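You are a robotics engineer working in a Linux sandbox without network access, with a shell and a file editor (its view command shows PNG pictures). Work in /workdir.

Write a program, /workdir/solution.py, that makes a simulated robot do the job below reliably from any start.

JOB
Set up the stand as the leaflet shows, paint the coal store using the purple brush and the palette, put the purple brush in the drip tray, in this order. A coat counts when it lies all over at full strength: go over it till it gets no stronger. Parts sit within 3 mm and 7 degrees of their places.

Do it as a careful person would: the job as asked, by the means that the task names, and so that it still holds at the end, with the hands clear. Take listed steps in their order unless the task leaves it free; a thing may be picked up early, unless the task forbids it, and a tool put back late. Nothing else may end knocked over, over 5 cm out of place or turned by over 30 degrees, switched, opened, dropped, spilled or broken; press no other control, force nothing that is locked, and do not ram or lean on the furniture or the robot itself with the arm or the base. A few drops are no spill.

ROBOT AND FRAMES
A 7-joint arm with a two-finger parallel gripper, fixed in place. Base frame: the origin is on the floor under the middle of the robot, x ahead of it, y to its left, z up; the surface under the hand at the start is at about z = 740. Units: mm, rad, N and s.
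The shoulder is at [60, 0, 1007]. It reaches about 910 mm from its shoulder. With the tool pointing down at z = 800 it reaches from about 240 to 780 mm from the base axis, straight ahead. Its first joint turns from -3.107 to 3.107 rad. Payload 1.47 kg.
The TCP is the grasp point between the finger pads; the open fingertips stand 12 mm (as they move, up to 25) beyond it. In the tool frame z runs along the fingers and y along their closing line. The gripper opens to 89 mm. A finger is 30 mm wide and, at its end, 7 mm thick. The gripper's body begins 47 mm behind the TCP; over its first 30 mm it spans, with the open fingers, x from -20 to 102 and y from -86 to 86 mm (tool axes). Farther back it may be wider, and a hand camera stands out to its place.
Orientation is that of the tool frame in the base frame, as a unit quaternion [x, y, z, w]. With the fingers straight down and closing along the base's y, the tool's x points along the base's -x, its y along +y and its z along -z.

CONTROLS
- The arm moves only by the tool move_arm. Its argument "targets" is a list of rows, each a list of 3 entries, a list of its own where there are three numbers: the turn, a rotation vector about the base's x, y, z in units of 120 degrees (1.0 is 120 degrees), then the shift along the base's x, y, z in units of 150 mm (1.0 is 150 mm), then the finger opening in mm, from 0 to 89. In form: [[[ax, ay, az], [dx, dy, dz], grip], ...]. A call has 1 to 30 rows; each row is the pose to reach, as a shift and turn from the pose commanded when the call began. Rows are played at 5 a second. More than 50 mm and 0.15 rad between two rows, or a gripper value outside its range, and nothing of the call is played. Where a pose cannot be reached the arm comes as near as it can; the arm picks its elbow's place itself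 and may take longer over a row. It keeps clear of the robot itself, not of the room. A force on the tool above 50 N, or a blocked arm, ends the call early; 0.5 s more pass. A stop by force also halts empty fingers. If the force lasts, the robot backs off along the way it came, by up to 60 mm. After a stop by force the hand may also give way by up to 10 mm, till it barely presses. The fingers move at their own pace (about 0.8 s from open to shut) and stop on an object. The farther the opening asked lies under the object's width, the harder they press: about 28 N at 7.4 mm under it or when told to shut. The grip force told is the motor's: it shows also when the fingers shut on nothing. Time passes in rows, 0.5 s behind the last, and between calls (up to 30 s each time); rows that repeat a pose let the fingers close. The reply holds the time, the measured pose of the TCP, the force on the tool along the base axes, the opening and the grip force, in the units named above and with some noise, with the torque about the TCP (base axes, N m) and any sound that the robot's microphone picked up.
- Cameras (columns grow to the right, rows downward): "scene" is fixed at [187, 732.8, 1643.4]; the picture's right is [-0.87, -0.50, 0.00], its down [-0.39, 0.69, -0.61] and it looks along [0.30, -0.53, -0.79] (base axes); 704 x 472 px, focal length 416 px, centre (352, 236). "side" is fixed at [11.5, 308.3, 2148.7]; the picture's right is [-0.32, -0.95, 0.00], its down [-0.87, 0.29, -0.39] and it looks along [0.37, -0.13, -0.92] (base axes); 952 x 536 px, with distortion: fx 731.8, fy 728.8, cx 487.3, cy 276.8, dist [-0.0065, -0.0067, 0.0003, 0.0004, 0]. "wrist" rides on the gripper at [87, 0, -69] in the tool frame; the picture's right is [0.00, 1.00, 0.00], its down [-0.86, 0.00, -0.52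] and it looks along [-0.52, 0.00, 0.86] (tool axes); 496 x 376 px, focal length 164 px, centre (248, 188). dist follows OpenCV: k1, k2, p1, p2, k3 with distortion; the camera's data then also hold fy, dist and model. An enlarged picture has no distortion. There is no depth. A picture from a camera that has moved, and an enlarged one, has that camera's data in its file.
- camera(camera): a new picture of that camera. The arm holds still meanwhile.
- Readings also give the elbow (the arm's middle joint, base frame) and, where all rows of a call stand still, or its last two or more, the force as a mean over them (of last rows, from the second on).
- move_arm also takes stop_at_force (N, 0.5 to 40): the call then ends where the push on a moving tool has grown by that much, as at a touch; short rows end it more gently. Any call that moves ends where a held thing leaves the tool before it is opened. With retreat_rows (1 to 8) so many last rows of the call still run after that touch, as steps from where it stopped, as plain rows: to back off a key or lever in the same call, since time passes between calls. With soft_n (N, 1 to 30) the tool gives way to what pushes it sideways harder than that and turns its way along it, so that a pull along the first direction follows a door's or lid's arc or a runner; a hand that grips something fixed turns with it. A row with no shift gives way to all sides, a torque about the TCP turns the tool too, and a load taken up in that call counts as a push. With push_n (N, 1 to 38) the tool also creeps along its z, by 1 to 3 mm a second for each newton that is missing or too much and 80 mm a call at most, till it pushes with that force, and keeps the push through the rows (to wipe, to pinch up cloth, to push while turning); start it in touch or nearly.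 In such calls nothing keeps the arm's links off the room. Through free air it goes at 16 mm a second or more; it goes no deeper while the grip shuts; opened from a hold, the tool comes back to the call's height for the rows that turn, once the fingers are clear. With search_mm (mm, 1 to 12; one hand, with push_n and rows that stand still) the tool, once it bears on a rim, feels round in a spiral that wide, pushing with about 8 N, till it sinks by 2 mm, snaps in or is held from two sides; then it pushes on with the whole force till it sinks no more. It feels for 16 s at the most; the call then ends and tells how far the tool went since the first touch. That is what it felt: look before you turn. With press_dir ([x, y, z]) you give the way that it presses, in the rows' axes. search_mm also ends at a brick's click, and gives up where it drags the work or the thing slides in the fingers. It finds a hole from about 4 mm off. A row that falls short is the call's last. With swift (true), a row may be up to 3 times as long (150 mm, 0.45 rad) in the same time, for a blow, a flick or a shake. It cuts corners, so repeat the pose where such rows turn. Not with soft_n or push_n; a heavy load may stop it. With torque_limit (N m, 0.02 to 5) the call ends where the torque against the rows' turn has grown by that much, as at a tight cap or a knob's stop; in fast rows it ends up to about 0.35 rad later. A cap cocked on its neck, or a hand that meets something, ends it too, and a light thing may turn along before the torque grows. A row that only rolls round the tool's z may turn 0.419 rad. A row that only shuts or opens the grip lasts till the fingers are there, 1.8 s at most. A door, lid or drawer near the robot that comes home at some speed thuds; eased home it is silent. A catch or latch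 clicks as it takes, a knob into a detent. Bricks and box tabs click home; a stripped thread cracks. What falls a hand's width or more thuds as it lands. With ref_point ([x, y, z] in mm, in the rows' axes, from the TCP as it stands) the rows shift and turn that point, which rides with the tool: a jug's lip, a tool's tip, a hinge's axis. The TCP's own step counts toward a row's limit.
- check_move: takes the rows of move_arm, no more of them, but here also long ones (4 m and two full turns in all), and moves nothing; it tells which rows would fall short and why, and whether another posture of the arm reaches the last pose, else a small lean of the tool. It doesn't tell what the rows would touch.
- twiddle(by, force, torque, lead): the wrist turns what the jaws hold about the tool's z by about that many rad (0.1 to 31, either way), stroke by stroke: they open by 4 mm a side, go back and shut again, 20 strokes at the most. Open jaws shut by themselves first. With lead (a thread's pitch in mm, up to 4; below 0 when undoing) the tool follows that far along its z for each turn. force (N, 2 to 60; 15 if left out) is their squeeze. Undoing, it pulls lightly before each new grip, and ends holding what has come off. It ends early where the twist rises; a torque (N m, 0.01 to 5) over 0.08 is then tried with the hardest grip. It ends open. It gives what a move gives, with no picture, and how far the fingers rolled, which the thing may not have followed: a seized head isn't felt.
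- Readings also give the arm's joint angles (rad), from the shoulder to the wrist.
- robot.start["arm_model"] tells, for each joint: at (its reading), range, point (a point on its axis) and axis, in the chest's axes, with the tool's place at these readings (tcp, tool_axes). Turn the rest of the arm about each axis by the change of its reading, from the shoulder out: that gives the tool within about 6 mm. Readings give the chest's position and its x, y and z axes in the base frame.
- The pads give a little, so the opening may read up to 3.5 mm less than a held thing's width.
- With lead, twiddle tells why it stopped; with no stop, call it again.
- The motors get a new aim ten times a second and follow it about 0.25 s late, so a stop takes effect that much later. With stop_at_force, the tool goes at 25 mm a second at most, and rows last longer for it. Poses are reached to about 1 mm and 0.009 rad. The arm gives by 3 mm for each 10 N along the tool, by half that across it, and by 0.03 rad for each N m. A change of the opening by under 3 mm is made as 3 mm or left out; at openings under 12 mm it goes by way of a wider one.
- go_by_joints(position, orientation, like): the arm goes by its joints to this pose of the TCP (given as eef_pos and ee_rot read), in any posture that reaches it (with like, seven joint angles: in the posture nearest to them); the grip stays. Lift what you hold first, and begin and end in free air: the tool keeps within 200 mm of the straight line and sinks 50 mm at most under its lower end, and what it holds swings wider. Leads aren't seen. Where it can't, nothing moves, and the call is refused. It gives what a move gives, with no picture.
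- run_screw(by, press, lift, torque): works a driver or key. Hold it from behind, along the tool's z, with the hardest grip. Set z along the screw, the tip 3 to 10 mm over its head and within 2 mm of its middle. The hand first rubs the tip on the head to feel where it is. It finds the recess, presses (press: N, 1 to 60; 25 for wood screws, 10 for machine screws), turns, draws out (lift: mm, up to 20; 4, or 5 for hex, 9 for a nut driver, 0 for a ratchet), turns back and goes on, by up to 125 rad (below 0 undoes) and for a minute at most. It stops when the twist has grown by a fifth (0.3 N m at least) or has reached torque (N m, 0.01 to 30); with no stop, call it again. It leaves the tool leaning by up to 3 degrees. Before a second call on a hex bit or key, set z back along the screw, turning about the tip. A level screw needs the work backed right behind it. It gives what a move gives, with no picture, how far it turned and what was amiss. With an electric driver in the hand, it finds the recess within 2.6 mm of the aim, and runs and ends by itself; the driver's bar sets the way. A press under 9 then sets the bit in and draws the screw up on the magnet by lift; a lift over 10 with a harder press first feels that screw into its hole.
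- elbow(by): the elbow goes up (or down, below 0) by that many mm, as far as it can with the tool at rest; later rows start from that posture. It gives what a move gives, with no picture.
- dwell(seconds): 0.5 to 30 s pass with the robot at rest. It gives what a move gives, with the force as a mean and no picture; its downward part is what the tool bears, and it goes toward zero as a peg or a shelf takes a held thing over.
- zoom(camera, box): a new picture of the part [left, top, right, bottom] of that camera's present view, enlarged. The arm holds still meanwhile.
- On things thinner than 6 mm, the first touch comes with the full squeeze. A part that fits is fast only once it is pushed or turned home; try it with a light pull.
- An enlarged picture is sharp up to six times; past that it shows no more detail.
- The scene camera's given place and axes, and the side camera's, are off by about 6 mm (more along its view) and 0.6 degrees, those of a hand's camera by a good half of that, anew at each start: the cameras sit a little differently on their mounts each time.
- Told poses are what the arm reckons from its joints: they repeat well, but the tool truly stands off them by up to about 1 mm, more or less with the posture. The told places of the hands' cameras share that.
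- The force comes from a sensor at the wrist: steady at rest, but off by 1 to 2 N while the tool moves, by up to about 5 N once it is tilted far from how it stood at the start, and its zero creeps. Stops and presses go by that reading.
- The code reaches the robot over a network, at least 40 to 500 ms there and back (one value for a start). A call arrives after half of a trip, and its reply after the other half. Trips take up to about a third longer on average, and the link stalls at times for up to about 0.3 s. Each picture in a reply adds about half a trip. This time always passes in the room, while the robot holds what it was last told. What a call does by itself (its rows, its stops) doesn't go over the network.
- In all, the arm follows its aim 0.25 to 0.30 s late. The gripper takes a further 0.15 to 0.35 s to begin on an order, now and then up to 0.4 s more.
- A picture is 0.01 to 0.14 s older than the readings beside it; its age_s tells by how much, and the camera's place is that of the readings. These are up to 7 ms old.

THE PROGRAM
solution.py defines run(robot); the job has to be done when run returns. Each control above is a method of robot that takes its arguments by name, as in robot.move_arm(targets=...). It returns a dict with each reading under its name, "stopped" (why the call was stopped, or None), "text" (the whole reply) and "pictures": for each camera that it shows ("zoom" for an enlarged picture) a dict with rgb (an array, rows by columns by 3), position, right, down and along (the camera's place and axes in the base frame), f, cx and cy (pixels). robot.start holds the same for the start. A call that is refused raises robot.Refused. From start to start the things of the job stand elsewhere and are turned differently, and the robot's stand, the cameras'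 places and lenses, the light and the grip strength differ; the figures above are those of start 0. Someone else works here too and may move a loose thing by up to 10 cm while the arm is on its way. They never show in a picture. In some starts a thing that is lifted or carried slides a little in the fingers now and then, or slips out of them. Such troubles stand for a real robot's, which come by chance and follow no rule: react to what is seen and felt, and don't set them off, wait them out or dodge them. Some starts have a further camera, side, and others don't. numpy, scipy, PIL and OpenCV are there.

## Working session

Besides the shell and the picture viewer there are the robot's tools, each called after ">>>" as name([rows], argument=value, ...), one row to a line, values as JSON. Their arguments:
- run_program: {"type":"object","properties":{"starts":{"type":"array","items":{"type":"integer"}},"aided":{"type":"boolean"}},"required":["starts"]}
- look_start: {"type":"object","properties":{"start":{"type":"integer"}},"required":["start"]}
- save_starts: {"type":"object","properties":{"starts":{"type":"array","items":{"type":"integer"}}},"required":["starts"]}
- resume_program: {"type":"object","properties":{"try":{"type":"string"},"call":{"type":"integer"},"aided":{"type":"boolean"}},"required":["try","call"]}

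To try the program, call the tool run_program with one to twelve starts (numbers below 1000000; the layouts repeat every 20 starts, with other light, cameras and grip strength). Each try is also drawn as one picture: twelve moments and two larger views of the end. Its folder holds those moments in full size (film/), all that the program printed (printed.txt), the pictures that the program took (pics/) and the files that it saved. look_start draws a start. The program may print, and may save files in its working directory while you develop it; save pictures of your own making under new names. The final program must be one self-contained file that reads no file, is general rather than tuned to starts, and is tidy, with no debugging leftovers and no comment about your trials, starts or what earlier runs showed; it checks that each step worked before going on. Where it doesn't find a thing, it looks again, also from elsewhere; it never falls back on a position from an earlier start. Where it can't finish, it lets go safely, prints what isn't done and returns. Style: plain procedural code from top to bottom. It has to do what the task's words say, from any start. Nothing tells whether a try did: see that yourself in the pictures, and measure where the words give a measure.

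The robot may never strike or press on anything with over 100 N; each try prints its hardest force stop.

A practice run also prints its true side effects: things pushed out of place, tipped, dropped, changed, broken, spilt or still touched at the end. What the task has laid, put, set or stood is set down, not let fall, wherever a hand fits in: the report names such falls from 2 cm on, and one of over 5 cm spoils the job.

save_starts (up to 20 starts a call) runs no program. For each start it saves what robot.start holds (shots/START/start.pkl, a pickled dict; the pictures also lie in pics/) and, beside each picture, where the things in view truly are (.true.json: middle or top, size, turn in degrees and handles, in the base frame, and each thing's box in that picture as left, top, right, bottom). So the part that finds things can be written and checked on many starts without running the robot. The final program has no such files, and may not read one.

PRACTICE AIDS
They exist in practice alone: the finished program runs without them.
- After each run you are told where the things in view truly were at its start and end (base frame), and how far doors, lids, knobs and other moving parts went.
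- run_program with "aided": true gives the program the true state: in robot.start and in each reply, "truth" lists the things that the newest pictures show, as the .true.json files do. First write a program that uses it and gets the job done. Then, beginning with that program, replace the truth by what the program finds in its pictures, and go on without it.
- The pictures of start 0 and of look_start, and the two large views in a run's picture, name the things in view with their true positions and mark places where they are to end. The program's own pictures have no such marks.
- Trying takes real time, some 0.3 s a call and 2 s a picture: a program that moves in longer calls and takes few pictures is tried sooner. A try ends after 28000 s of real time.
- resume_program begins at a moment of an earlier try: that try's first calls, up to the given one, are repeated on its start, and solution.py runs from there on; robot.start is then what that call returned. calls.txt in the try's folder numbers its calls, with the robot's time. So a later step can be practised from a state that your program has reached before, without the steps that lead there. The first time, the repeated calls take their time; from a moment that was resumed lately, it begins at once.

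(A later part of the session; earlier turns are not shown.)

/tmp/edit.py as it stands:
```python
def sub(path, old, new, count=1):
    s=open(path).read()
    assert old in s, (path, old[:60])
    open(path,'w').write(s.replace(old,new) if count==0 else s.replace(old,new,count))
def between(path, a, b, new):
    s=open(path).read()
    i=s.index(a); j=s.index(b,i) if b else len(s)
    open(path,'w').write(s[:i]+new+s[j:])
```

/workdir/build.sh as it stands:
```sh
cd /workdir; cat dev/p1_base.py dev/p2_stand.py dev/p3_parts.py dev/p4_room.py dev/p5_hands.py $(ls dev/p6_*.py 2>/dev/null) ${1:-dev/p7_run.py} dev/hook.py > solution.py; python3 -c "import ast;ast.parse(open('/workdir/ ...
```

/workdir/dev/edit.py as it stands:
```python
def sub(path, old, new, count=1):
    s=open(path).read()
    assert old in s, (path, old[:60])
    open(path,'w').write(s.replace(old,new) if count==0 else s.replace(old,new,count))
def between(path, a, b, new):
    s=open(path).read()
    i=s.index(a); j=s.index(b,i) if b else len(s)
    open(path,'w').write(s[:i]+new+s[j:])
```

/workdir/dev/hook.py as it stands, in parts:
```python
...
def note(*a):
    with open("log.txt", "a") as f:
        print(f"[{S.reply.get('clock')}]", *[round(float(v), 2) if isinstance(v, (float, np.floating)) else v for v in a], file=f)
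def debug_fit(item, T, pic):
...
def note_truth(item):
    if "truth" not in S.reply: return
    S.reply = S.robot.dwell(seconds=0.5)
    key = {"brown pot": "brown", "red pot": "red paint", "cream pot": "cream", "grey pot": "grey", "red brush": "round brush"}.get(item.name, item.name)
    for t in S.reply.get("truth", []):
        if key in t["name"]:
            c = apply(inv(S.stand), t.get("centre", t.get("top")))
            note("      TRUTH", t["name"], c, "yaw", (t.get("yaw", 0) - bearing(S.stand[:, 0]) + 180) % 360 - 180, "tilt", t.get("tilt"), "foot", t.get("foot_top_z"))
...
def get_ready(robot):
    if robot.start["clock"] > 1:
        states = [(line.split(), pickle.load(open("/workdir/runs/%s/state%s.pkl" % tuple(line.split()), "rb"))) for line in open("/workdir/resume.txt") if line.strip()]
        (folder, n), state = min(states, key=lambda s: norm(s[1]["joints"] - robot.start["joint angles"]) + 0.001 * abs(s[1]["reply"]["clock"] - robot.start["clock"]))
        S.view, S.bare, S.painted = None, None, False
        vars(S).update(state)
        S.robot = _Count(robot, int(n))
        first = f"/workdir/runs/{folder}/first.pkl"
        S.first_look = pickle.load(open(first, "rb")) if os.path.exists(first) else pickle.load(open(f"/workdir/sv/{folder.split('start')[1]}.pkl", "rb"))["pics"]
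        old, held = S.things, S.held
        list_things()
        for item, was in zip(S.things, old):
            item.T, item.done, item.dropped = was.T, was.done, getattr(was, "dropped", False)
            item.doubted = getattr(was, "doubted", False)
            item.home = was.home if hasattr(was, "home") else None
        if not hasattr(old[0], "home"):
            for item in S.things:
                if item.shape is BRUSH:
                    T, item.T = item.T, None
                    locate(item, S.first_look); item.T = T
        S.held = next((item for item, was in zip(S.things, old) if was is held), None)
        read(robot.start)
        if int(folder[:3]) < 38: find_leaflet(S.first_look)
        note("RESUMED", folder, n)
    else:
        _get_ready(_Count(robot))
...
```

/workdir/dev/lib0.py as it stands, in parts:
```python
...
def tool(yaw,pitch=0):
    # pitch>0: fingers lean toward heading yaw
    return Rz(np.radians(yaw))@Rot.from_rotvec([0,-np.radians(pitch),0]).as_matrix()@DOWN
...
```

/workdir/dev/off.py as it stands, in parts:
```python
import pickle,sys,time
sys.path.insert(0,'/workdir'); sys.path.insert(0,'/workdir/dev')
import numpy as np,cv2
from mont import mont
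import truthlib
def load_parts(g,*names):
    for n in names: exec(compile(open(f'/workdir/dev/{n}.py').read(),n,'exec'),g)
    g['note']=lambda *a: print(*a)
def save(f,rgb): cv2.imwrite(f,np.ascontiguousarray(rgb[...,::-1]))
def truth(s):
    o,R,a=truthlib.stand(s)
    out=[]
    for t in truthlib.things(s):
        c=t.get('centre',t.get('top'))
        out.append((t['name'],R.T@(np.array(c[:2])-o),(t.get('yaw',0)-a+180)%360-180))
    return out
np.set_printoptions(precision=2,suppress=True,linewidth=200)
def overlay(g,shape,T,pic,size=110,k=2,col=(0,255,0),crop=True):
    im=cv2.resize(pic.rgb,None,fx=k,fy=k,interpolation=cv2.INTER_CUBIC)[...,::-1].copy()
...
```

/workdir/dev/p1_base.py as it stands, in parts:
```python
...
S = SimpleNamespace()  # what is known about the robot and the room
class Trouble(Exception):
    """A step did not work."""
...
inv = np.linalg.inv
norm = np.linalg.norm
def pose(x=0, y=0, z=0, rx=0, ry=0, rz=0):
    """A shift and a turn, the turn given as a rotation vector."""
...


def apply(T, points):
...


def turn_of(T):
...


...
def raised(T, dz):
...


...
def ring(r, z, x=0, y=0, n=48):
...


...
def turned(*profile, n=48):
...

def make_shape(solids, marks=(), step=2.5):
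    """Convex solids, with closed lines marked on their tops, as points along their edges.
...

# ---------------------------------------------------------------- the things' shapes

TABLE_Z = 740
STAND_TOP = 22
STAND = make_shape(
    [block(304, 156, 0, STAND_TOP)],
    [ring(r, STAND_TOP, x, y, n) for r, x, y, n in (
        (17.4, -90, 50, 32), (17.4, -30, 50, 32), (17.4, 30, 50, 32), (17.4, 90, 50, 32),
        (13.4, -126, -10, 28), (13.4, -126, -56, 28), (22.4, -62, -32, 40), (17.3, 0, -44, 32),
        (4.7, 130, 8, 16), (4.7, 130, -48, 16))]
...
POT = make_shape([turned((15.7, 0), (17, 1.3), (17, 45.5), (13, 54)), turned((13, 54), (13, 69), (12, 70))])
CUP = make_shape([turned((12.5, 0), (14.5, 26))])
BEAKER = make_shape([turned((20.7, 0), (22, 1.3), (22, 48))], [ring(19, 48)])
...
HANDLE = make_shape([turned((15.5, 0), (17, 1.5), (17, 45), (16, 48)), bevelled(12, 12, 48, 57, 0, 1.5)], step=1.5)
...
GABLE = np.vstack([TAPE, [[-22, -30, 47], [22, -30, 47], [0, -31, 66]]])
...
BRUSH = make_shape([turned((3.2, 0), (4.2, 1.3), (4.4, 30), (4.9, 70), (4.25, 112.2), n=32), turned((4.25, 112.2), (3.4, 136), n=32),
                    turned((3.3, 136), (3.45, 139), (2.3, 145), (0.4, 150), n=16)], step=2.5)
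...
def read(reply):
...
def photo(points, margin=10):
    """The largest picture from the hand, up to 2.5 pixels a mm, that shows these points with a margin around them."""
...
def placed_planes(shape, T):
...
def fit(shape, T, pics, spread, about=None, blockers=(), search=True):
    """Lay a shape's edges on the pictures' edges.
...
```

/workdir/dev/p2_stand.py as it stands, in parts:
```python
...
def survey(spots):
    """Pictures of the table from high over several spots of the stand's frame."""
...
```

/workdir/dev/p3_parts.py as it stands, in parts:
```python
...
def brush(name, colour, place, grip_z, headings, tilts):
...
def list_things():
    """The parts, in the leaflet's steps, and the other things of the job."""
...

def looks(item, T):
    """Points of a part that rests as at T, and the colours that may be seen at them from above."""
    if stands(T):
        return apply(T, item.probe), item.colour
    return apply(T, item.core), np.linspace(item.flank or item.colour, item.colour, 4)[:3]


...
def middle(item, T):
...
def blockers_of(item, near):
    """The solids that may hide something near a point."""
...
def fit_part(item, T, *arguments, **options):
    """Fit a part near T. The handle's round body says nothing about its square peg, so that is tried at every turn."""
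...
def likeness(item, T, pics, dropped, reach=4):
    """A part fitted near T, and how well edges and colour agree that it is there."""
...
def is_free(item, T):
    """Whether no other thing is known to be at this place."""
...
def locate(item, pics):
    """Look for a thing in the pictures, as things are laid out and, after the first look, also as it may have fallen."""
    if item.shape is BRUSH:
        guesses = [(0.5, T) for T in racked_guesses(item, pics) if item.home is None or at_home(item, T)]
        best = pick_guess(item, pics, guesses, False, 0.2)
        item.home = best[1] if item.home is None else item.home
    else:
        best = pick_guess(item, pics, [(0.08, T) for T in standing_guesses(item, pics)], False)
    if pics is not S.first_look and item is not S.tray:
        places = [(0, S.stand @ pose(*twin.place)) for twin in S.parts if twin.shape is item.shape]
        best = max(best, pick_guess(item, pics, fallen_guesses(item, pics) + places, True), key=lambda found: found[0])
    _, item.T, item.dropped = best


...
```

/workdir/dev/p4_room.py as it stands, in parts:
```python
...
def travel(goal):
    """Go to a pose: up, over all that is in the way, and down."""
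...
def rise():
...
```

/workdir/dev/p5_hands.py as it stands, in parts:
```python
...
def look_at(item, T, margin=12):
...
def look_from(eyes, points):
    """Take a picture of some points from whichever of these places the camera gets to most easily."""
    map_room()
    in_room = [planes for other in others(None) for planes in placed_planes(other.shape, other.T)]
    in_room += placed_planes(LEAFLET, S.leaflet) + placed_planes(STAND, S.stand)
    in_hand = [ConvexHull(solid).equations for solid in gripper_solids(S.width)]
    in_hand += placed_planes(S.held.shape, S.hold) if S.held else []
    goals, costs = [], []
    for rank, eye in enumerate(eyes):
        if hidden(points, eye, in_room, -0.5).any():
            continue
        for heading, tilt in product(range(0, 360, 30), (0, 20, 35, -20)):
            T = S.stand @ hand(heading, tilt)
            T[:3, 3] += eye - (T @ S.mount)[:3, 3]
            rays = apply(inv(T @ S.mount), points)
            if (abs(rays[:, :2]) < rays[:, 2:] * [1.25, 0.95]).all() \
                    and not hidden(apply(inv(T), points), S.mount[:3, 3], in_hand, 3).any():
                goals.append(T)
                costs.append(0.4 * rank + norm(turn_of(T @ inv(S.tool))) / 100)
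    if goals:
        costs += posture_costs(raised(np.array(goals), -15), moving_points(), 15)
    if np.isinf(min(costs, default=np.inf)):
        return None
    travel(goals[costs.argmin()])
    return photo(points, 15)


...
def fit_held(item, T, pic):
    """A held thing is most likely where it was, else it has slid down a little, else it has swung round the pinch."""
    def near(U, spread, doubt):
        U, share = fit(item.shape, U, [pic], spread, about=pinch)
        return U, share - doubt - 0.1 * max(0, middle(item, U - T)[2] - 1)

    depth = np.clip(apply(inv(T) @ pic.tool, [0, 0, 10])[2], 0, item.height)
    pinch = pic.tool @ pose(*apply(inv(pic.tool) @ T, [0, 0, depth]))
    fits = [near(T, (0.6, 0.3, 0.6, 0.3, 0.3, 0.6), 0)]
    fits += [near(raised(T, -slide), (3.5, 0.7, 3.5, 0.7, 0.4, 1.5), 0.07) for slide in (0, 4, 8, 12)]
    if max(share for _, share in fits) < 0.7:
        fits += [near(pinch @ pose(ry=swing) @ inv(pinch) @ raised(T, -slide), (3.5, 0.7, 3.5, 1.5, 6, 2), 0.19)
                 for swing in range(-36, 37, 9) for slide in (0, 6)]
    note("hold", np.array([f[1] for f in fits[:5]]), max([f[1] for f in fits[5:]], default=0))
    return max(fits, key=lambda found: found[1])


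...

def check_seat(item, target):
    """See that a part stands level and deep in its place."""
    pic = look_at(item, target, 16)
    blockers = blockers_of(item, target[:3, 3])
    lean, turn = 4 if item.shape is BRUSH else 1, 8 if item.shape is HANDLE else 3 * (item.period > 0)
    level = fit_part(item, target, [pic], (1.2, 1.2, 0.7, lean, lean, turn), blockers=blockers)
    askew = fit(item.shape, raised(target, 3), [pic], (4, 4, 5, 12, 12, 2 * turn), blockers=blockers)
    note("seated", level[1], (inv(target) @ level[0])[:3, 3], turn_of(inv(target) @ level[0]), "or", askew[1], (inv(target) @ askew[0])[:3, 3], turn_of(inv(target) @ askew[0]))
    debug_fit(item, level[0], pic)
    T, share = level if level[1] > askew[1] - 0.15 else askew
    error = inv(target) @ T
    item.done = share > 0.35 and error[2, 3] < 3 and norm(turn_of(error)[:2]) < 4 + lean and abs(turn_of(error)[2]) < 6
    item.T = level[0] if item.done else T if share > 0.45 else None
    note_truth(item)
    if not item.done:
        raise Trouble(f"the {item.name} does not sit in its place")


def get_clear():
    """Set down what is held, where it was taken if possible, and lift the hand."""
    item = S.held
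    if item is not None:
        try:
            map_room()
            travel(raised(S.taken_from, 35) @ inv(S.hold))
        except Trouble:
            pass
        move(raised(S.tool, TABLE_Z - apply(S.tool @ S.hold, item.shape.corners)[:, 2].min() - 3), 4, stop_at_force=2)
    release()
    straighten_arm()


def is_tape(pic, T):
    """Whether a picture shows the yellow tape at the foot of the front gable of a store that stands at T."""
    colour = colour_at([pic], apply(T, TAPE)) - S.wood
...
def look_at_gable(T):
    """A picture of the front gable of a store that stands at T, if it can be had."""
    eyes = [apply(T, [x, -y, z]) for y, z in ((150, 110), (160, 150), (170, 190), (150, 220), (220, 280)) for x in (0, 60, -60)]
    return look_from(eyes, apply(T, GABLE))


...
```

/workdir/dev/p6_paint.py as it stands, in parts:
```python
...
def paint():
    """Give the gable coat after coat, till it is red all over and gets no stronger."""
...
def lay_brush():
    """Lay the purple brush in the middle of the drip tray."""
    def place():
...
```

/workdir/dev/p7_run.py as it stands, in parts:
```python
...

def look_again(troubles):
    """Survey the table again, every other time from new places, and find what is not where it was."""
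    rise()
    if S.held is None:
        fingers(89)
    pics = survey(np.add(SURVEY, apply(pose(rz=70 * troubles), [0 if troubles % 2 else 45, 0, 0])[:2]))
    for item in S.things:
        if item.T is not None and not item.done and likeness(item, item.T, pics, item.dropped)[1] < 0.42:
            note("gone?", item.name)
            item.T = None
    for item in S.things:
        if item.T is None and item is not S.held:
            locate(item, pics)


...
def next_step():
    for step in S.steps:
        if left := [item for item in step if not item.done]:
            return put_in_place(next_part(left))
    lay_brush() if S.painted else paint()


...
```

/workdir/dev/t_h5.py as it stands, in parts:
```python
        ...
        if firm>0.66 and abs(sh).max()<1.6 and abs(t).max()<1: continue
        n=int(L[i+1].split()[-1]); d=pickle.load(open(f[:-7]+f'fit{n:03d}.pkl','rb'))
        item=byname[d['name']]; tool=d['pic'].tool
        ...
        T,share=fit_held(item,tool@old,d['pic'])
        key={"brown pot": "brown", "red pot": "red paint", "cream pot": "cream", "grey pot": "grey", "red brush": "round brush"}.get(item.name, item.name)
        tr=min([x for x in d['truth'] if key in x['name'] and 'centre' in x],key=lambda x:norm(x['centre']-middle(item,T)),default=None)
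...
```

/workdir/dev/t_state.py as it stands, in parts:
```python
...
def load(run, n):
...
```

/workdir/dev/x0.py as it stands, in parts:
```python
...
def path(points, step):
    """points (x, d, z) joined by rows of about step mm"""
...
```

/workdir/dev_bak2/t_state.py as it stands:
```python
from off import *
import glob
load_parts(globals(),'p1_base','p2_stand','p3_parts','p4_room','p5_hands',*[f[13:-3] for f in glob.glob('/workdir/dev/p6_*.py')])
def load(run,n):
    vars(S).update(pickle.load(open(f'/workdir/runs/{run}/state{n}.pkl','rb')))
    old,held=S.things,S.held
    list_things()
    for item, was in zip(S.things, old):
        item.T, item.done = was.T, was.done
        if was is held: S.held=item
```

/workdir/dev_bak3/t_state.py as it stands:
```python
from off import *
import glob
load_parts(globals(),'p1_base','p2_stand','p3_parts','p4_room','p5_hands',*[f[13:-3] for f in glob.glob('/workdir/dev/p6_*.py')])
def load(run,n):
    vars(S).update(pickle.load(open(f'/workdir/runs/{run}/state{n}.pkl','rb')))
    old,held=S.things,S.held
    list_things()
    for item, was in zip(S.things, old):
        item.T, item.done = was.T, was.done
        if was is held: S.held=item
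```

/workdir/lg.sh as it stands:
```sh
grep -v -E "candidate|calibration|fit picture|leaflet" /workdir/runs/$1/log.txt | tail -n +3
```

View /workdir/tmp_m.png

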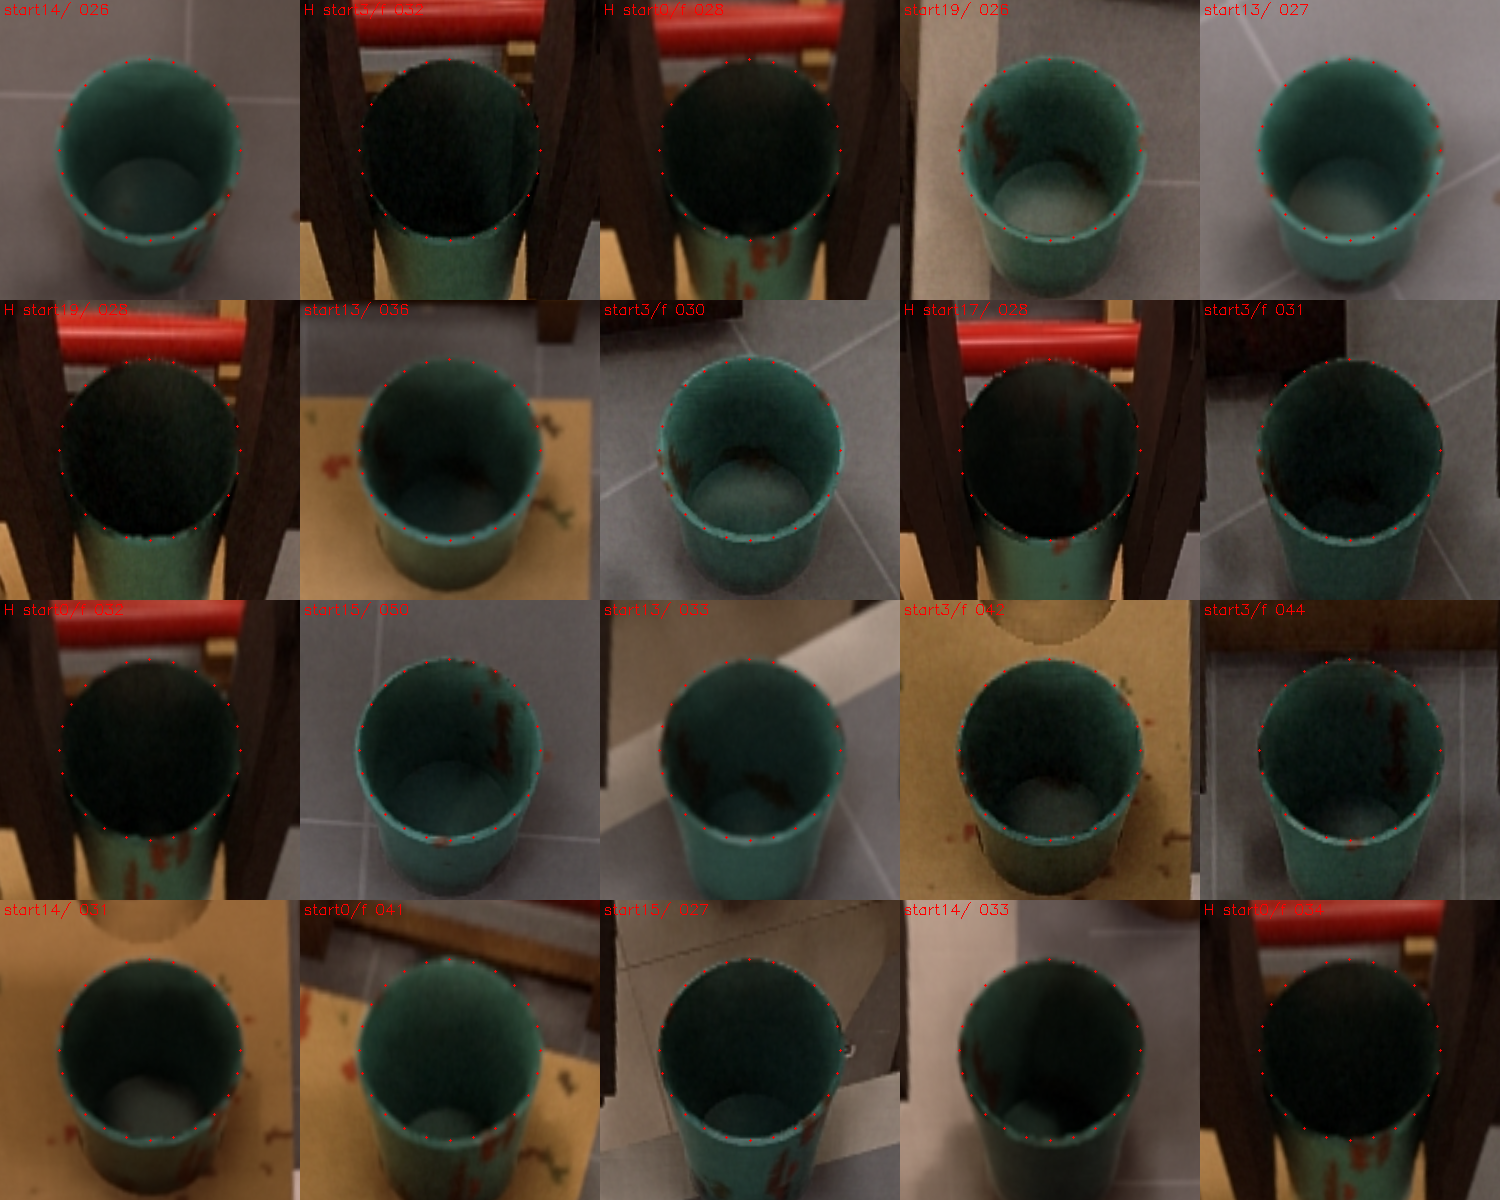

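```bash
cd /workdir && cat > dev/t_cup2.py <<'EOF'
from t_state import *
S.reply={}; list_things()
def thin(shape, wall):
    E = shape.edges
    top = E[:, 2] > shape.corners[:, 2].max()-0.01
    E[top, 12] = 0
    k = 1 - wall / shape.corners[:, 0].max()
    shape.edges = np.vstack([E, E[top] * [k, k, 1, 1, 1, 1, -1, -1, 1, -1, -1, 1, 1]])
    return shape
fs=sorted(glob.glob('/workdir/runs/03[79]_*/fit*_thimble_cup.jpg'))
import random; random.seed(1); random.shuffle(fs)
ds=[pickle.load(open(f.split('_thimble')[0]+'.pkl','rb')) for f in fs[:90]]
ds=[d for d in ds if d['T'][2,2]>0.99]
def test(shape,label):
    r={'held':[], 'table':[], 'seat':[]}
    for d in ds:
        S.stand=d['stand']; z=(inv(S.stand)@d['T'])[2,3]
        kind='held' if d['held'] else 'table' if z<5 else 'seat'
        T,sh=fit(shape,d['T'],[d['pic']],(1.5,1.5,1.0,0,0,0),blockers=placed_planes(STAND,raised(S.stand,-1)),search=False)
        tr=min([x for x in d['truth'] if 'cup' in x['name']],key=lambda x:norm(x['centre']-apply(T,[0,0,13])),default=None)
        if tr is not None:
            e=d['pic'].tool[:3,:3].T@(apply(T,[0,0,13])-tr['centre'])
            if norm(e)<6: r[kind].append([sh,*e])
    print(label,*[f"{k} {len(v)} {np.mean(v,0).round(2)}" for k,v in r.items()],flush=True)
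test(CUP,'old')
for rt,w,rb in [(14.5,1,12.5),(14.8,1,12.5),(15,1,12.5),(14.8,.7,12.5),(14.8,1.3,12.5),(14.8,1,12),(14.8,1,13),(14.8,1,11.5)]:
    test(thin(make_shape([turned((rb,0),(rt,26))]),w),(rt,w,rb))
EOF
cd dev && python3 t_cup2.py
```

```text
old held 28 [ 0.81 -1.1   0.02  0.45] table 45 [ 0.75 -0.69 -0.08  0.27] seat 16 [ 0.8  -0.59  0.18 -0.04]
(14.5, 1, 12.5) held 28 [ 0.71 -0.77  0.03  0.42] table 45 [ 0.73 -0.4  -0.07  0.19] seat 16 [ 0.72  0.12  0.19 -0.4 ]
(14.8, 1, 12.5) held 28 [ 0.79 -0.92  0.04  0.66] table 45 [ 0.82 -0.52 -0.07  0.49] seat 16 [ 0.83 -0.07  0.2  -0.03]
(15, 1, 12.5) held 28 [ 0.81 -1.08  0.02  0.8 ] table 45 [ 0.77 -0.69 -0.06  0.68] seat 16 [ 0.8  -0.3   0.23  0.28]
(14.8, 0.7, 12.5) held 28 [ 0.82 -1.06  0.02  0.67] table 45 [ 0.81 -0.66 -0.07  0.52] seat 16 [ 0.83 -0.34  0.19  0.12]
(14.8, 1.3, 12.5) held 28 [ 0.76 -0.79  0.05  0.62] table 45 [ 0.77 -0.39 -0.11  0.44] seat 16 [ 0.81  0.17  0.19 -0.15]
(14.8, 1, 12) held 28 [ 0.76 -0.53  0.02  0.42] table 45 [ 0.81 -0.22 -0.08  0.25] seat 16 [ 0.83 -0.05  0.18 -0.05]
(14.8, 1, 13) held 28 [ 0.67 -1.14  0.12  0.79] table 45 [ 0.69 -0.6  -0.05  0.55] seat 16 [ 0.82 -0.07  0.19 -0.02]
(14.8, 1, 11.5) held 28 [ 0.68 -0.31  0.02  0.29] table 45 [ 0.73 -0.02 -0.08  0.1 ] seat 16 [ 0.84 -0.02  0.16 -0.08]
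```

```bash
cd /workdir && python3 - <<'EOF'
import sys; sys.path.insert(0,'dev')
from edit import *
sub('dev/p1_base.py','''# ---------------------------------------------------------------- the things' shapes
''','''def thin_walled(shape, wall):
    """A round shape that is open at the top: its rim shows the outer edge on the far side, the inner on the near side."""
    radius, _, height = shape.corners.max(0)
    rim, k = shape.edges[:, 2] == height, 1 - wall / radius
    shape.edges[rim, 12] = 0
    shape.edges = np.vstack([shape.edges, shape.edges[rim] * [k, k, 1, 1, 1, 1, -1, -1, 1, -1, -1, 1, 1]])
    return shape


# ---------------------------------------------------------------- the things' shapes
''')
sub('dev/p1_base.py','CUP = make_shape([turned((12.5, 0), (14.5, 26))])','CUP = thin_walled(make_shape([turned((12.3, 0), (14.8, 26))]), 0.9)')
sub('dev/p5_hands.py','''        return U, share - doubt - 0.1 * max(0, middle(item, U - T)[2] - 1)''','''        return U, share - doubt - 0.015 * max(0, middle(item, U - T)[2] - 1)''')
sub('dev/p5_hands.py','for slide in (0, 4, 8, 12)]','for slide in (0, 4, 8, 12, -4, -8)]')
sub('dev/p5_hands.py','fits[:5]]), max([f[1] for f in fits[5:]]','fits[:7]]), max([f[1] for f in fits[7:]]')
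EOF
sh build.sh && cd dev && (python3 t_h5.py 0 > /tmp/h0.txt & python3 t_h5.py 1 > /tmp/h1.txt; wait; cat /tmp/h0.txt /tmp/h1.txt)
```

```text
034_start1 30 thimble cup prior 0.6 0 | old 1.2 2 | new 0.6 0 | [0.7  0.75 0.71 0.7  0.12 0.77 0.35] 0
034_start1 35 thimble cup prior 1.0 0 | old 2.3 2 | new 1.2 0 | [0.79 0.72 0.71 0.7  0.21 0.72 0.31] 0
034_start1 55 cradle prior 2.0 0 | old 6.3 2 | new 0.8 4 | [0.22 0.19 0.28 0.23 0.25 0.14 0.09] 0.52
034_start1 92 purple brush prior 2.3 2 | old 1.5 -1 | new 2.4 2 | [0.61 0.57 0.63 0.59 0.4  0.59 0.4 ] 0.62
035_start5 35 thimble cup prior 3.4 -3 | old 2.4 -2 | new 1.8 -3 | [0.33 0.59 0.57 0.29 0.14 0.55 0.36] 0.56
035_start7 28 thimble cup prior 0.9 0 | old 1.7 2 | new 1.0 0 | [0.72 0.77 0.76 0.73 0.16 0.74 0.39] 0
035_start7 33 thimble cup prior 0.6 -1 | old 2.5 0 | new 0.7 -1 | [0.76 0.72 0.72 0.69 0.2  0.74 0.3 ] 0
035_start7 58 coal store prior 3.1 -3 | old 17.1 2 | new 1.5 -3 | [0.38 0.43 0.45 0.43 0.42 0.35 0.25] 0.39
035_start7 185 red brush prior 2.9 0 | old 1.8 1 | new 3.3 0 | [0.69 0.85 0.86 0.53 0.61 0.83 0.86] 0
037_start10 10 red pot prior 16.6 0 | old 14.8 0 | new 1.0 0 | [0.3  0.28 0.43 0.41 0.64 0.21 0.32] 0.3
037_start10 45 thimble cup prior 4.2 -2 | old 2.7 -1 | new 2.5 -2 | [0.22 0.76 0.72 0.24 0.16 0.7  0.68] 0
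039_start13 63 red brush prior 1.7 0 | old 2.1 4 | new 0.7 0 | [0.55 0.87 0.87 0.62 0.48 0.87 0.87] 0
039_start15 48 thimble cup prior 1.2 0 | old 1.7 2 | new 1.1 0 | [0.55 0.51 0.53 0.51 0.24 0.5  0.48] 0.53
039_start18 32 thimble cup prior 6.6 -3 | old 9.5 3 | new 1.2 -3 | [0.19 0.64 0.3  0.19 0.25 0.67 0.67] 0.56
039_start18 37 thimble cup prior 1.0 0 | old 3.1 0 | new 1.7 0 | [0.68 0.67 0.72 0.69 0.39 0.6  0.43] 0
35
035_start2 98 red brush prior 0.9 0 | old 0.5 0 | new 3.2 0 | [0.59 0.58 0.6  0.48 0.29 0.57 0.6 ] 0.47
035_start4 24 sponge prior 2.5 -12 | old 5.0 -7 | new 0.5 0 | [0.21 0.24 0.11 0.22 0.2  0.37 0.15] 0.64
035_start4 36 thimble cup prior 0.5 0 | old 1.9 2 | new 1.2 0 | [0.64 0.69 0.69 0.69 0.17 0.72 0.36] 0
035_start6 28 thimble cup prior 0.6 0 | old 1.1 2 | new 0.5 0 | [0.78 0.77 0.79 0.74 0.18 0.76 0.43] 0
035_start6 33 thimble cup prior 0.7 0 | old 0.8 2 | new 0.3 0 | [0.8  0.76 0.76 0.8  0.15 0.76 0.4 ] 0
037_start11 89 purple brush prior 1.8 1 | old 1.2 0 | new 2.5 2 | [0.54 0.65 0.65 0.51 0.48 0.67 0.66] 0.61
037_start11 96 purple brush prior 2.5 1 | old 0.9 -1 | new 2.6 1 | [0.5  0.62 0.62 0.61 0.5  0.64 0.67] 0.62
47
```

```bash
cd /workdir && python3 - <<'EOF'
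import sys; sys.path.insert(0,'dev')
from edit import *
sub('dev/p5_hands.py','(3.5, 0.7, 3.5, 0.7, 0.4, 1.5), 0.07)','(3, 0.7, 3, 0.7, 1, 1.5), 0.1)')
sub('dev/p5_hands.py','(3.5, 0.7, 3.5, 1.5, 6, 2), 0.19)','(3, 0.7, 3, 1.5, 6, 2), 0.2)')
sub('dev/p5_hands.py','if max(share for _, share in fits) < 0.7:','if max(share for _, share in fits) < 0.65:')
EOF
sh build.sh && cd dev && (python3 t_h5.py 0 > /tmp/h0.txt & python3 t_h5.py 1 > /tmp/h1.txt; wait; cat /tmp/h0.txt /tmp/h1.txt | grep -v -E "cup prior [01]\.. -?[01] .*new [01]\.. -?[01] ")
```

```text
034_start1 55 cradle prior 2.0 0 | old 6.3 2 | new 0.9 5 | [0.22 0.19 0.23 0.22 0.23 0.1  0.06] 0.52
035_start5 35 thimble cup prior 3.4 -3 | old 2.4 -2 | new 1.6 -1 | [0.33 0.49 0.42 0.22 0.09 0.5  0.39] 0.55
035_start7 58 coal store prior 3.1 -3 | old 17.1 2 | new 1.3 -3 | [0.38 0.41 0.39 0.38 0.39 0.19 0.17] 0.39
035_start7 185 red brush prior 2.9 0 | old 1.8 1 | new 3.4 0 | [0.69 0.82 0.85 0.57 0.55 0.8  0.82] 0
037_start10 10 red pot prior 16.6 0 | old 14.8 0 | new 1.0 0 | [0.3  0.24 0.36 0.34 0.61 0.23 0.24] 0.28
037_start10 45 thimble cup prior 4.2 -2 | old 2.7 -1 | new 2.5 -1 | [0.22 0.79 0.71 0.2  0.14 0.68 0.65] 0
039_start13 63 red brush prior 1.7 0 | old 2.1 4 | new 0.6 0 | [0.55 0.84 0.84 0.54 0.5  0.84 0.83] 0
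039_start18 32 thimble cup prior 6.6 -3 | old 9.5 3 | new 1.2 -3 | [0.19 0.58 0.05 0.14 0.22 0.63 0.62] 0.52
35
035_start4 24 sponge prior 2.5 -12 | old 5.0 -7 | new 0.5 0 | [0.21 0.21 0.21 0.19 0.19 0.32 0.14] 0.65
47
```

```bash
cd /workdir && cat > dev/t_seat.py <<'EOF'
from t_state import *
import re
S.reply={}; list_things(); byname={t.name:t for t in S.things}
rows={}
for f in sorted(glob.glob('/workdir/runs/03[3-9]*/log.txt')):
    L=open(f).read().split('\n')
    for i,l in enumerate(L):
        m=re.search(r'seated ([\d.]+) \[([^\]]*)\] \[([^\]]*)\] or ([\d.]+) \[([^\]]*)\] \[([^\]]*)\]',l)
        if not m: continue
        n=int(L[i+1].split()[-1]); d=pickle.load(open(f[:-7]+f'fit{n:03d}.pkl','rb'))
        item=byname[d['name']]; S.stand=d['stand']
        key={"brown pot": "brown", "red pot": "red paint", "cream pot": "cream", "grey pot": "grey", "red brush": "round brush"}.get(item.name, item.name)
        tr=min([x for x in d['truth'] if key in x['name'] and 'centre' in x],key=lambda x:norm(x['centre']-middle(item,d['T'])),default=None)
        sh=float(m.group(1))
        if item.shape is CUP:
            sh=fit(CUP,d['T'],[d['pic']],(1.2,1.2,.7,1,1,0),blockers=placed_planes(STAND,raised(S.stand,-1)))[1]
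        bad=tr is None or tr['tilt']>4 or norm(middle(item,d['T'])-tr['centre'])>3.5
        if bad: print(f[14:-8],n,item.name,round(sh,2),l[l.index('seated'):],tr and (tr['tilt'],np.round(tr['centre']-middle(item,d['T']),1)))
        else: rows.setdefault(item.name.split()[-1],[]).append(round(sh,2))
for k,v in rows.items(): print(k,len(v),sorted(v)[:8],np.median(v))
EOF
cd dev && python3 t_seat.py
```

```text
035_start3 54 thimble cup 0.4 seated 0.45 [-1.33  1.42  0.37] [-0.42 -0.3   0.  ] or 0.75 [-0.5  -1.04  0.5 ] [-9.36 -4.56  0.  ] (10, array([0.8, 0.4, 1.9]))
035_start7 59 coal store 0.54 seated 0.54 [-1.67  0.95  0.11] [ 0.17 -1.1   0.04] or 0.7 [1.9  4.84 2.93] [ 3.09 -6.02  0.28] (7, array([2.6, 2.4, 4.7]))
039_start18 34 thimble cup 0.34 seated 0.38 [-1.17 -0.08  0.24] [ 0.05 -0.27 -0.  ] or 0.5 [-0.17  0.29 -0.67] [  0.83 -11.57  -0.  ] (39, array([-0.4, -0.2,  4. ]))
pot 92 [0.55, 0.55, 0.58, 0.6, 0.6, 0.6, 0.62, 0.62] 0.73
sponge 23 [0.68, 0.73, 0.74, 0.76, 0.76, 0.77, 0.78, 0.78] 0.82
cup 45 [0.59, 0.71, 0.71, 0.71, 0.74, 0.74, 0.76, 0.76] 0.79
palette 23 [0.89, 0.91, 0.92, 0.92, 0.92, 0.93, 0.93, 0.93] 0.95
beaker 23 [0.87, 0.88, 0.9, 0.9, 0.9, 0.9, 0.9, 0.9] 0.91
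handle 23 [0.57, 0.69, 0.7, 0.71, 0.75, 0.75, 0.77, 0.79] 0.8
cradle 22 [0.88, 0.89, 0.9, 0.91, 0.92, 0.92, 0.92, 0.93] 0.93
store 22 [0.69, 0.72, 0.73, 0.74, 0.74, 0.76, 0.76, 0.76] 0.785
brush 38 [0.65, 0.71, 0.78, 0.78, 0.79, 0.81, 0.81, 0.82] 0.85
```

```bash
cd /workdir && python3 - <<'EOF'
import sys; sys.path.insert(0,'dev')
from edit import *
sub('dev/p3_parts.py','''def looks(item, T):''','''def leaning(T):
    """Ways in which a part may be caught askew in the socket where it would stand at T."""
    return [T @ pose(z=16, rz=heading) @ pose(ry=lean) @ pose(z=-13, rz=-heading) for lean in (18, 36) for heading in range(0, 360, 45)]


def looks(item, T):''')
sub('dev/p3_parts.py','''        places = [(0, S.stand @ pose(*twin.place)) for twin in S.parts if twin.shape is item.shape]
''','''        places = [S.stand @ pose(*twin.place) for twin in S.parts if twin.shape is item.shape]
        places = [(-0.05 * (U is not T), U) for T in places if is_free(item, T) for U in [T, *leaning(T)]]
''')
between('dev/p5_hands.py','def check_seat(item, target):','def get_clear','''def check_seat(item, target):
    """See that a part stands level and deep in its place."""
    pic = look_at(item, target, 16)
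    blockers = blockers_of(item, target[:3, 3])
    lean, turn = 4 if item.shape is BRUSH else 1, 8 if item.shape is HANDLE else 3 * (item.period > 0)
    level = fit_part(item, target, [pic], (1.2, 1.2, 0.7, lean, lean, turn), blockers=blockers)
    askew = max((fit(item.shape, T, [pic], (4, 4, 5, 12, 12, 2 * turn), blockers=blockers)
                 for T in [raised(target, 3)] + leaning(target) * (level[1] < 0.6)), key=lambda found: found[1])
    note("seated", level[1], (inv(target) @ level[0])[:3, 3], turn_of(inv(target) @ level[0]), "or", askew[1], (inv(target) @ askew[0])[:3, 3], turn_of(inv(target) @ askew[0]))
    T, share = level if level[1] > askew[1] - 0.15 else askew
    debug_fit(item, T, pic)
    error = inv(target) @ T
    item.done = share > 0.47 and error[2, 3] < 3 and norm(turn_of(error)[:2]) < 4 + lean and abs(turn_of(error)[2]) < 6
    item.T, item.dropped = level[0] if item.done else T if share > 0.47 else None, not item.done
    note_truth(item)
    if not item.done:
        raise Trouble(f"the {item.name} does not sit in its place")


def inspect_stand():
    """See from above that the seated parts still sit; where that leaves doubt, look from near."""
    rise()
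    pics = survey([(-70, -60), (70, -60)])
    for item, above in zip(S.parts, S.parts[1:] + [None]):
        covered = above is not None and above.done and above.place[2] > STAND_TOP
        if item.done and not covered: note("inspect", item.name, likeness(item, item.T, pics, False, 1.5)[1])
        if item.done and not covered and likeness(item, item.T, pics, False, 1.5)[1] < 0.5:
            top = apply(item.T, ring(5, item.height + 1, n=4))
            if look_from([top[0] + offset for z in (130, 190) for offset in ring(70, z, n=8)], top):
                check_seat(item, item.T)
    S.inspected = True


''')
sub('dev/p5_hands.py','''    """Take a picture of some points from whichever of these places the camera gets to most easily."""''','''    """Bring the camera, with some points in view, to whichever of these places it gets to most easily, if any."""''')
sub('dev/p5_hands.py','''        return None
    travel(goals[costs.argmin()])
    return photo(points, 15)''','''        return False
    travel(goals[costs.argmin()])
    return True''')
sub('dev/p5_hands.py','''    return look_from(eyes, apply(T, GABLE))''','''    return photo(apply(T, GABLE), 15) if look_from(eyes, apply(T, GABLE)) else None''')
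sub('dev/p7_run.py','''    lay_brush() if S.painted else paint()''','''    if not S.inspected:
        return inspect_stand()
    lay_brush() if S.painted else paint()''')
sub('dev/p7_run.py','''    S.view, S.bare, S.painted = None, None, False''','''    S.view, S.bare, S.inspected, S.painted = None, None, False, False''')
sub('dev/p7_run.py','''                look_again(troubles)
''','''                look_again(troubles)
            if troubles == 3:
                inspect_stand()
''')
sub('dev/p7_run.py','''                get_clear()
        if S.brush.done''','''                S.inspected = False
                get_clear()
        if S.brush.done''')
sub('dev/hook.py','S.view, S.bare, S.painted = None, None, False','S.view, S.bare, S.painted, S.inspected = None, None, False, False')
EOF
sh build.sh; cat > dev/t_seat2.py <<'EOF'
from t_state import *
S.reply={}; list_things(); byname={t.name:t for t in S.things}
s.debug_fit=lambda *a:None; s.note_truth=lambda *a:None
for run,n,k in (('039_start18',34,5),('035_start3',54,6),('035_start7',59,11)):
    d=pickle.load(open(f'/workdir/runs/{run}/fit{n:03d}.pkl','rb')); S.stand=d['stand']
    item=byname[d['name']]
    s.look_at=lambda *a:d['pic']
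    try: check_seat(item,d['T']); print('done')
    except Trouble as t: print(t, item.T is not None and (middle(item,item.T),np.degrees(np.arccos(item.T[2,2]))),[(x['centre'],x['tilt']) for x in d['truth'] if item.name in x['name']])
    item.T=None
EOF
cd dev; python3 t_seat2.py; grep CHECKPOINT ../runs/039_start18/log.txt
```

```text
seated 0.34 [-0.26  0.05 -0.  ] [-0.03 -0.13  0.  ] or 0.85 [7.08 0.87 6.34] [  2.42 -37.02   0.79]
the thimble cup does not sit in its place (array([345.62, 403.86, 770.69]), np.float64(37.36950407003647)) [([346.0, 404.0, 771.0], 39), ([471.0, 17.0, 753.0], 0)]
seated 0.4 [0.01 0.67 0.03] [-0.46 -0.05 -0.  ] or 0.84 [ 3.07 -2.15  2.7 ] [-7.17 -3.87 -1.14]
the thimble cup does not sit in its place (array([350.36, 479.3 , 769.7 ]), np.float64(8.659431948651799)) [([382.0, 511.0, 767.0], 0), ([349.0, 479.0, 769.0], 10)]
seated 0.56 [0.2  0.56 0.28] [ 0.44 -0.37 -0.07] or 0.67 [7.81 5.08 4.75] [ -8.05 -10.     0.95]
done
[53.7] CHECKPOINT 54 0
[121.6] CHECKPOINT 75 0
[162.5] CHECKPOINT 96 0
[201.3] CHECKPOINT 117 0
[284.6] CHECKPOINT 160 0
[315.2] CHECKPOINT 179 0
[357.5] CHECKPOINT 201 0
[393.8] CHECKPOINT 222 0
[428.5] CHECKPOINT 242 0
[466.4] CHECKPOINT 264 0
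[504.8] CHECKPOINT 286 0
[542.1] CHECKPOINT 307 0
[582.8] CHECKPOINT 332 0
[624.4] CHECKPOINT 354 0
[667.9] CHECKPOINT 377 0
[986.3] CHECKPOINT 533 0
```

```bash
cd /workdir && cat > dev/t_seat3.py <<'EOF'
import glob,re,numpy as np
out=[]
for f in sorted(glob.glob('/workdir/runs/03[3-9]*/log.txt')):
    L=open(f).read().split('\n')
    for i,l in enumerate(L):
        m=re.search(r'seated ([\d.]+) \[([^\]]*)\] \[([^\]]*)\] or ([\d.]+) \[([^\]]*)\] \[([^\]]*)\]',l)
        if not m: continue
        a,b=float(m.group(1)),float(m.group(4)); sh=np.array(m.group(5).split(),float); t=np.array(m.group(6).split(),float)
        if (sh[2]>3 or np.hypot(*t[:2])>5 or abs(t[2])>6) and b-a>0.0:
            out.append((round(b-a,2),a,f[14:-8],L[i+2][12:50],sh,t))
for o in sorted(out,key=lambda o:-o[0]): print(*o)
EOF
python3 dev/t_seat3.py
```

```text
0.3 0.45 035_start3   TRUTH thimble cup [-126.59  -10.22   [-0.5  -1.04  0.5 ] [-9.36 -4.56  0.  ]
0.16 0.54 035_start7   TRUTH coal store [ -1.41 -39.81 101. [1.9  4.84 2.93] [ 3.09 -6.02  0.28]
0.12 0.38 039_start18   TRUTH thimble cup [-125.84  -11.86   [-0.17  0.29 -0.67] [  0.83 -11.57  -0.  ]
```

```bash
cd /workdir && sed -i 's/level if level\[1\] > askew\[1\] - 0.15 else askew/level if level[1] > askew[1] - 0.06 else askew/' dev/p5_hands.py && sh build.sh && echo "039_start18 377" > resume.txt
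```

```text
(no output)
```

>>> resume_program(try="039_start18", call=377, aided=true)

```text
start 18: the program ran to its end; ended at 1115 s after 239 calls; force stops 0; side effects: none; picture: runs/040_start18/film.png
truly, at the start (base frame, mm): stubby brown paint pot middle [130.0, 414.0, 775.0], turned -132.0 degrees; stubby red paint pot middle [321.0, 509.0, 775.0], turned -162.0 degrees; stubby cream paint pot middle [265.0, 203.0, 775.0], turned 36.0 degrees; stubby grey paint pot middle [482.0, 611.0, 775.0], turned 34.0 degrees; thimble cup middle [667.0, 162.0, 753.0], turned 106.0 degrees; thimble cup middle [471.0, 17.0, 753.0], turned -108.0 degrees; brush washing beaker middle [221.0, 495.0, 764.0], turned -46.0 degrees; dabbing sponge middle [211.0, 391.0, 755.0], turned 119.0 degrees; wooden painting handle middle [597.0, 177.0, 768.0], turned -98.0 degrees; model cradle middle [644.0, 67.0, 747.0], turned -113.0 degrees; coal store middle [654.0, 259.0, 774.0], turned -148.0 degrees; palette middle [518.0, 70.0, 749.0], turned 161.0 degrees; red round brush middle [255.0, 286.0, 756.0], turned 46.0 degrees; red round brush middle [284.0, 315.0, 756.0], turned 46.0 degrees; purple brush middle [430.0, 170.0, 756.0], turned 46.0 degrees; drip tray top [389.0, 138.0, 744.0], turned -43.0 degrees
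truly, at the end (base frame, mm): stubby brown paint pot middle [415.0, 423.0, 783.0], turned -150.0 degrees; stubby red paint pot middle [457.0, 380.0, 783.0], turned -133.0 degrees; stubby cream paint pot middle [499.0, 337.0, 783.0], turned -84.0 degrees; stubby grey paint pot middle [542.0, 295.0, 783.0], turned 19.0 degrees; thimble cup middle [347.0, 405.0, 767.0], turned 167.0 degrees; thimble cup middle [315.0, 373.0, 767.0], turned -92.0 degrees; brush washing beaker middle [377.0, 345.0, 776.0], turned -76.0 degrees; dabbing sponge middle [384.0, 454.0, 769.0], turned 135.0 degrees; wooden painting handle middle [412.0, 292.0, 773.0], turned -136.0 degrees; model cradle middle [413.0, 293.0, 800.0], turned -46.0 degrees; coal store middle [413.0, 293.0, 837.0], turned -46.0 degrees; palette middle [465.0, 257.0, 765.0], turned 135.0 degrees; red round brush middle [541.0, 237.0, 819.0], turned 173.0 degrees; red round brush middle [501.0, 197.0, 819.0], turned 116.0 degrees; purple brush middle [389.0, 140.0, 749.0], turned 45.0 degrees; drip tray top [390.0, 139.0, 744.0], turned -42.0 degrees
```

```bash
cd /workdir; sh lg.sh 040_start18 | cut -c1-200 | head -70
```

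```text
[677.9] inspect brown pot 0.53
[677.9] inspect red pot 0.57
[677.9] inspect cream pot 0.7
[677.9] inspect grey pot 0.72
[677.9] inspect sponge 0.66
[677.9] inspect thimble cup 0.39
[683.8] travel 9 rows, height 336.6 joints [ 0.66  0.19  0.28  2.19 -0.07  0.77  0.72] planned [ 0.94  0.18 -0.    2.19 -0.    0.77  0.68]
[683.8] seated 0.31 [-0.86 -0.2   0.15] [ 0.14 -0.2   0.  ] or 0.92 [7.15 1.66 6.16] [  3.59 -37.76   0.57]
[685.9]       TRUTH thimble cup [-125.84  -11.86   31.02] yaw -124.97 tilt 39 foot [748.0, 795.0]
[685.9]       TRUTH thimble cup [-125.82  -55.7    27.02] yaw -46.97 tilt 0 foot [754.0, 780.0]
[685.9] TROUBLE the thimble cup does not sit in its place
[694.1] CHECKPOINT 398 1
[694.1] plan thimble cup 9.76 tilt -30.0 at [11.59  3.11 39.16] width 29 43 place [260. -60.   0.] 40.0
[703.6] travel 9 rows, height 336.5 joints [ 0.78  0.13  0.21  2.26 -0.22  0.63  0.13] planned [ 0.99  0.13 -0.    2.27 -0.17  0.62  0.1 ]
[703.6] confirm thimble cup 0.92 [ 0.37 -0.61 -0.18] [ 0.22 -0.03  0.27]
[706.5] confirm thimble cup 0.93 [-0.31 -0.5   0.34] [-0.   -0.03 -0.01]
[710.6] gripped 29.6 28.1 [0.1, -0.5, -0.3]
[720.5] travel 34 rows, height 208.1 joints [ 0.27  0.9  -0.15  1.12  0.11  1.66 -0.05] planned [0.18 0.9  0.   1.12 0.   1.65 0.01]
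[720.5] hold [0.83 0.78 0.77 0.19 0.18 0.77 0.26] 0
[720.5]    moved [-0.13  0.06 -0.34] [ 0.   -0.02 -0.01] 29.6
[726.5]   pressed 2.2 [-1.6, 0.7, 4.2] [-1.32, 0.55, 3.39] None
[729.2]   pressed 0.0 [-1.5, 0.5, 4.3] [-1.57, 0.54, 4.46] None
[729.2]       AT thimble cup [261.68 -58.32  13.02] tilt 0 hand [267.61 -49.84  37.42]
[732.8] confirm thimble cup 0.92 [ 1.07 -0.11 -0.17] [ 0.  0. -0.]
[732.8] plan thimble cup 2.81 tilt 0.0 at [ 0.    0.   34.72] width 29 43 place [-126.  -10.   14.] 60.0
[737.2] travel 6 rows, height 82.4 joints [ 0.34  0.37 -0.17  1.94  0.08  0.84 -0.05] planned [ 0.18  0.36 -0.    1.94 -0.    0.84  0.01]
[737.2] confirm thimble cup 0.8 [ 0.64  0.3  -0.04] [ 0.  0. -0.]
[737.2]    neighbour drip tray 0.95 60 326
[740.6] confirm thimble cup 0.88 [-0.3   0.07 -0.13] [ 0.  0. -0.]
[745.0] gripped 29.6 27.6 [0.0, 0.2, 0.3]
[754.9] travel 33 rows, height 199.4 joints [ 0.76  0.28  0.2   2.11 -0.07  0.76  0.48] planned [0.95 0.28 0.   2.11 0.   0.76 0.43]
[754.9] hold [0.85 0.72 0.68 0.65 0.24 0.74 0.81] 0
[754.9]    moved [ 0.04  0.1  -0.1 ] [-0.01  0.01 -0.  ] 29.6
[754.9] stand here 0.97 [ 0.31 -0.48 -0.02]
[757.8]   free [-0.1, -0.2, 0.2] None
[760.5]   pressed 6.1 [-0.8, 0.8, 2.3] [-0.52, -0.55, 1.65] None
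[763.2]   pressed 4.3 [-1.0, -0.5, 3.0] [-0.93, -0.24, 2.36] None
[765.9]   pressed 0.0 [-0.9, -0.5, 3.1] [-0.96, -0.55, 3.05] None
[765.9] seating [0. 0. 0.] [-0.75 -0.12 -0.53] [0.03 0.11 0.19]
[769.5] seated 0.83 [-0.19 -0.05 -0.  ] [ 0.06 -0.06  0.  ] or 0.86 [-0.14  0.26  0.13] [ 0.7 -0.  -0. ]
[770.9]       TRUTH thimble cup [-125.84  -10.45   27.02] yaw -147.97 tilt 0 foot [754.0, 780.0]
[770.9]       TRUTH thimble cup [-125.82  -55.7    27.02] yaw -46.97 tilt 0 foot [754.0, 780.0]
[770.9] CHECKPOINT 437 0
[779.4] inspect brown pot 0.53
[779.4] inspect red pot 0.54
[779.4] inspect cream pot 0.76
[779.4] inspect grey pot 0.73
[779.4] inspect sponge 0.65
[779.4] inspect thimble cup 0.79
[779.4] inspect thimble cup 0.91
[779.4] inspect palette 0.53
[779.4] inspect beaker 0.95
[779.4] inspect coal store 0.59
[779.4] inspect red brush 0.49
[786.4] travel 6 rows, height 336.8 joints [ 0.46  0.15 -0.03  1.88  0.01  1.11  0.17] planned [ 0.43  0.15 -0.    1.88 -0.    1.11  0.17]
[786.4] seated 0.88 [-0.25  0.    0.01] [ 0.22 -0.16  0.  ] or 0.87 [-0.35 -0.07  2.04] [ 0.39 -0.42  0.  ]
[787.9]       TRUTH red round brush [130.12   8.08  79.02] yaw -141.97 tilt 0 foot [744.0, 894.0]
[787.9]       TRUTH red round brush [130.15 -48.49  79.02] yaw 161.03 tilt 0 foot [744.0, 894.0]
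[787.9] inspect red brush 0.32
[790.5] travel 3 rows, height 219.3 joints [ 0.44 -0.01 -0.05  2.07 -0.    1.07  0.13] planned [ 0.39 -0.   -0.    2.07 -0.    1.08  0.13]
[790.5] seated 0.89 [-0.68 -0.06  0.  ] [-0.24  0.19 -0.  ] or 0.88 [-0.8  -0.32  1.58] [-0.04  0.2  -0.  ]
[792.0]       TRUTH red round brush [130.12   8.08  79.02] yaw -141.97 tilt 0 foot [744.0, 894.0]
[792.0]       TRUTH red round brush [130.15 -48.49  79.02] yaw 161.03 tilt 0 foot [744.0, 894.0]
[792.0] CHECKPOINT 456 0
[792.0] plan purple brush 6.75 tilt 90.0 at [-15.44   0.    58.  ] width 9.5 23.5 place [   0.93 -217.92  115.04] -90.0
[797.4] travel 12 rows, height 218.9 joints [ 0.42 -0.05  0.05  2.45  0.01  0.74  1.25] planned [ 0.47 -0.05  0.    2.44 -0.    0.74  1.26]
[797.4] confirm purple brush 0.76 [-0.42 -2.18  0.34] [ 0.25  0.04 -0.  ]
[797.4]    neighbour drip tray 0.95 132 204
[801.4] confirm purple brush 0.84 [-0.57 -0.04 -0.05] [-0.07  0.   -0.  ]
[805.1] gripped 9.6 28.1 [0.2, 0.4, 0.1]
```

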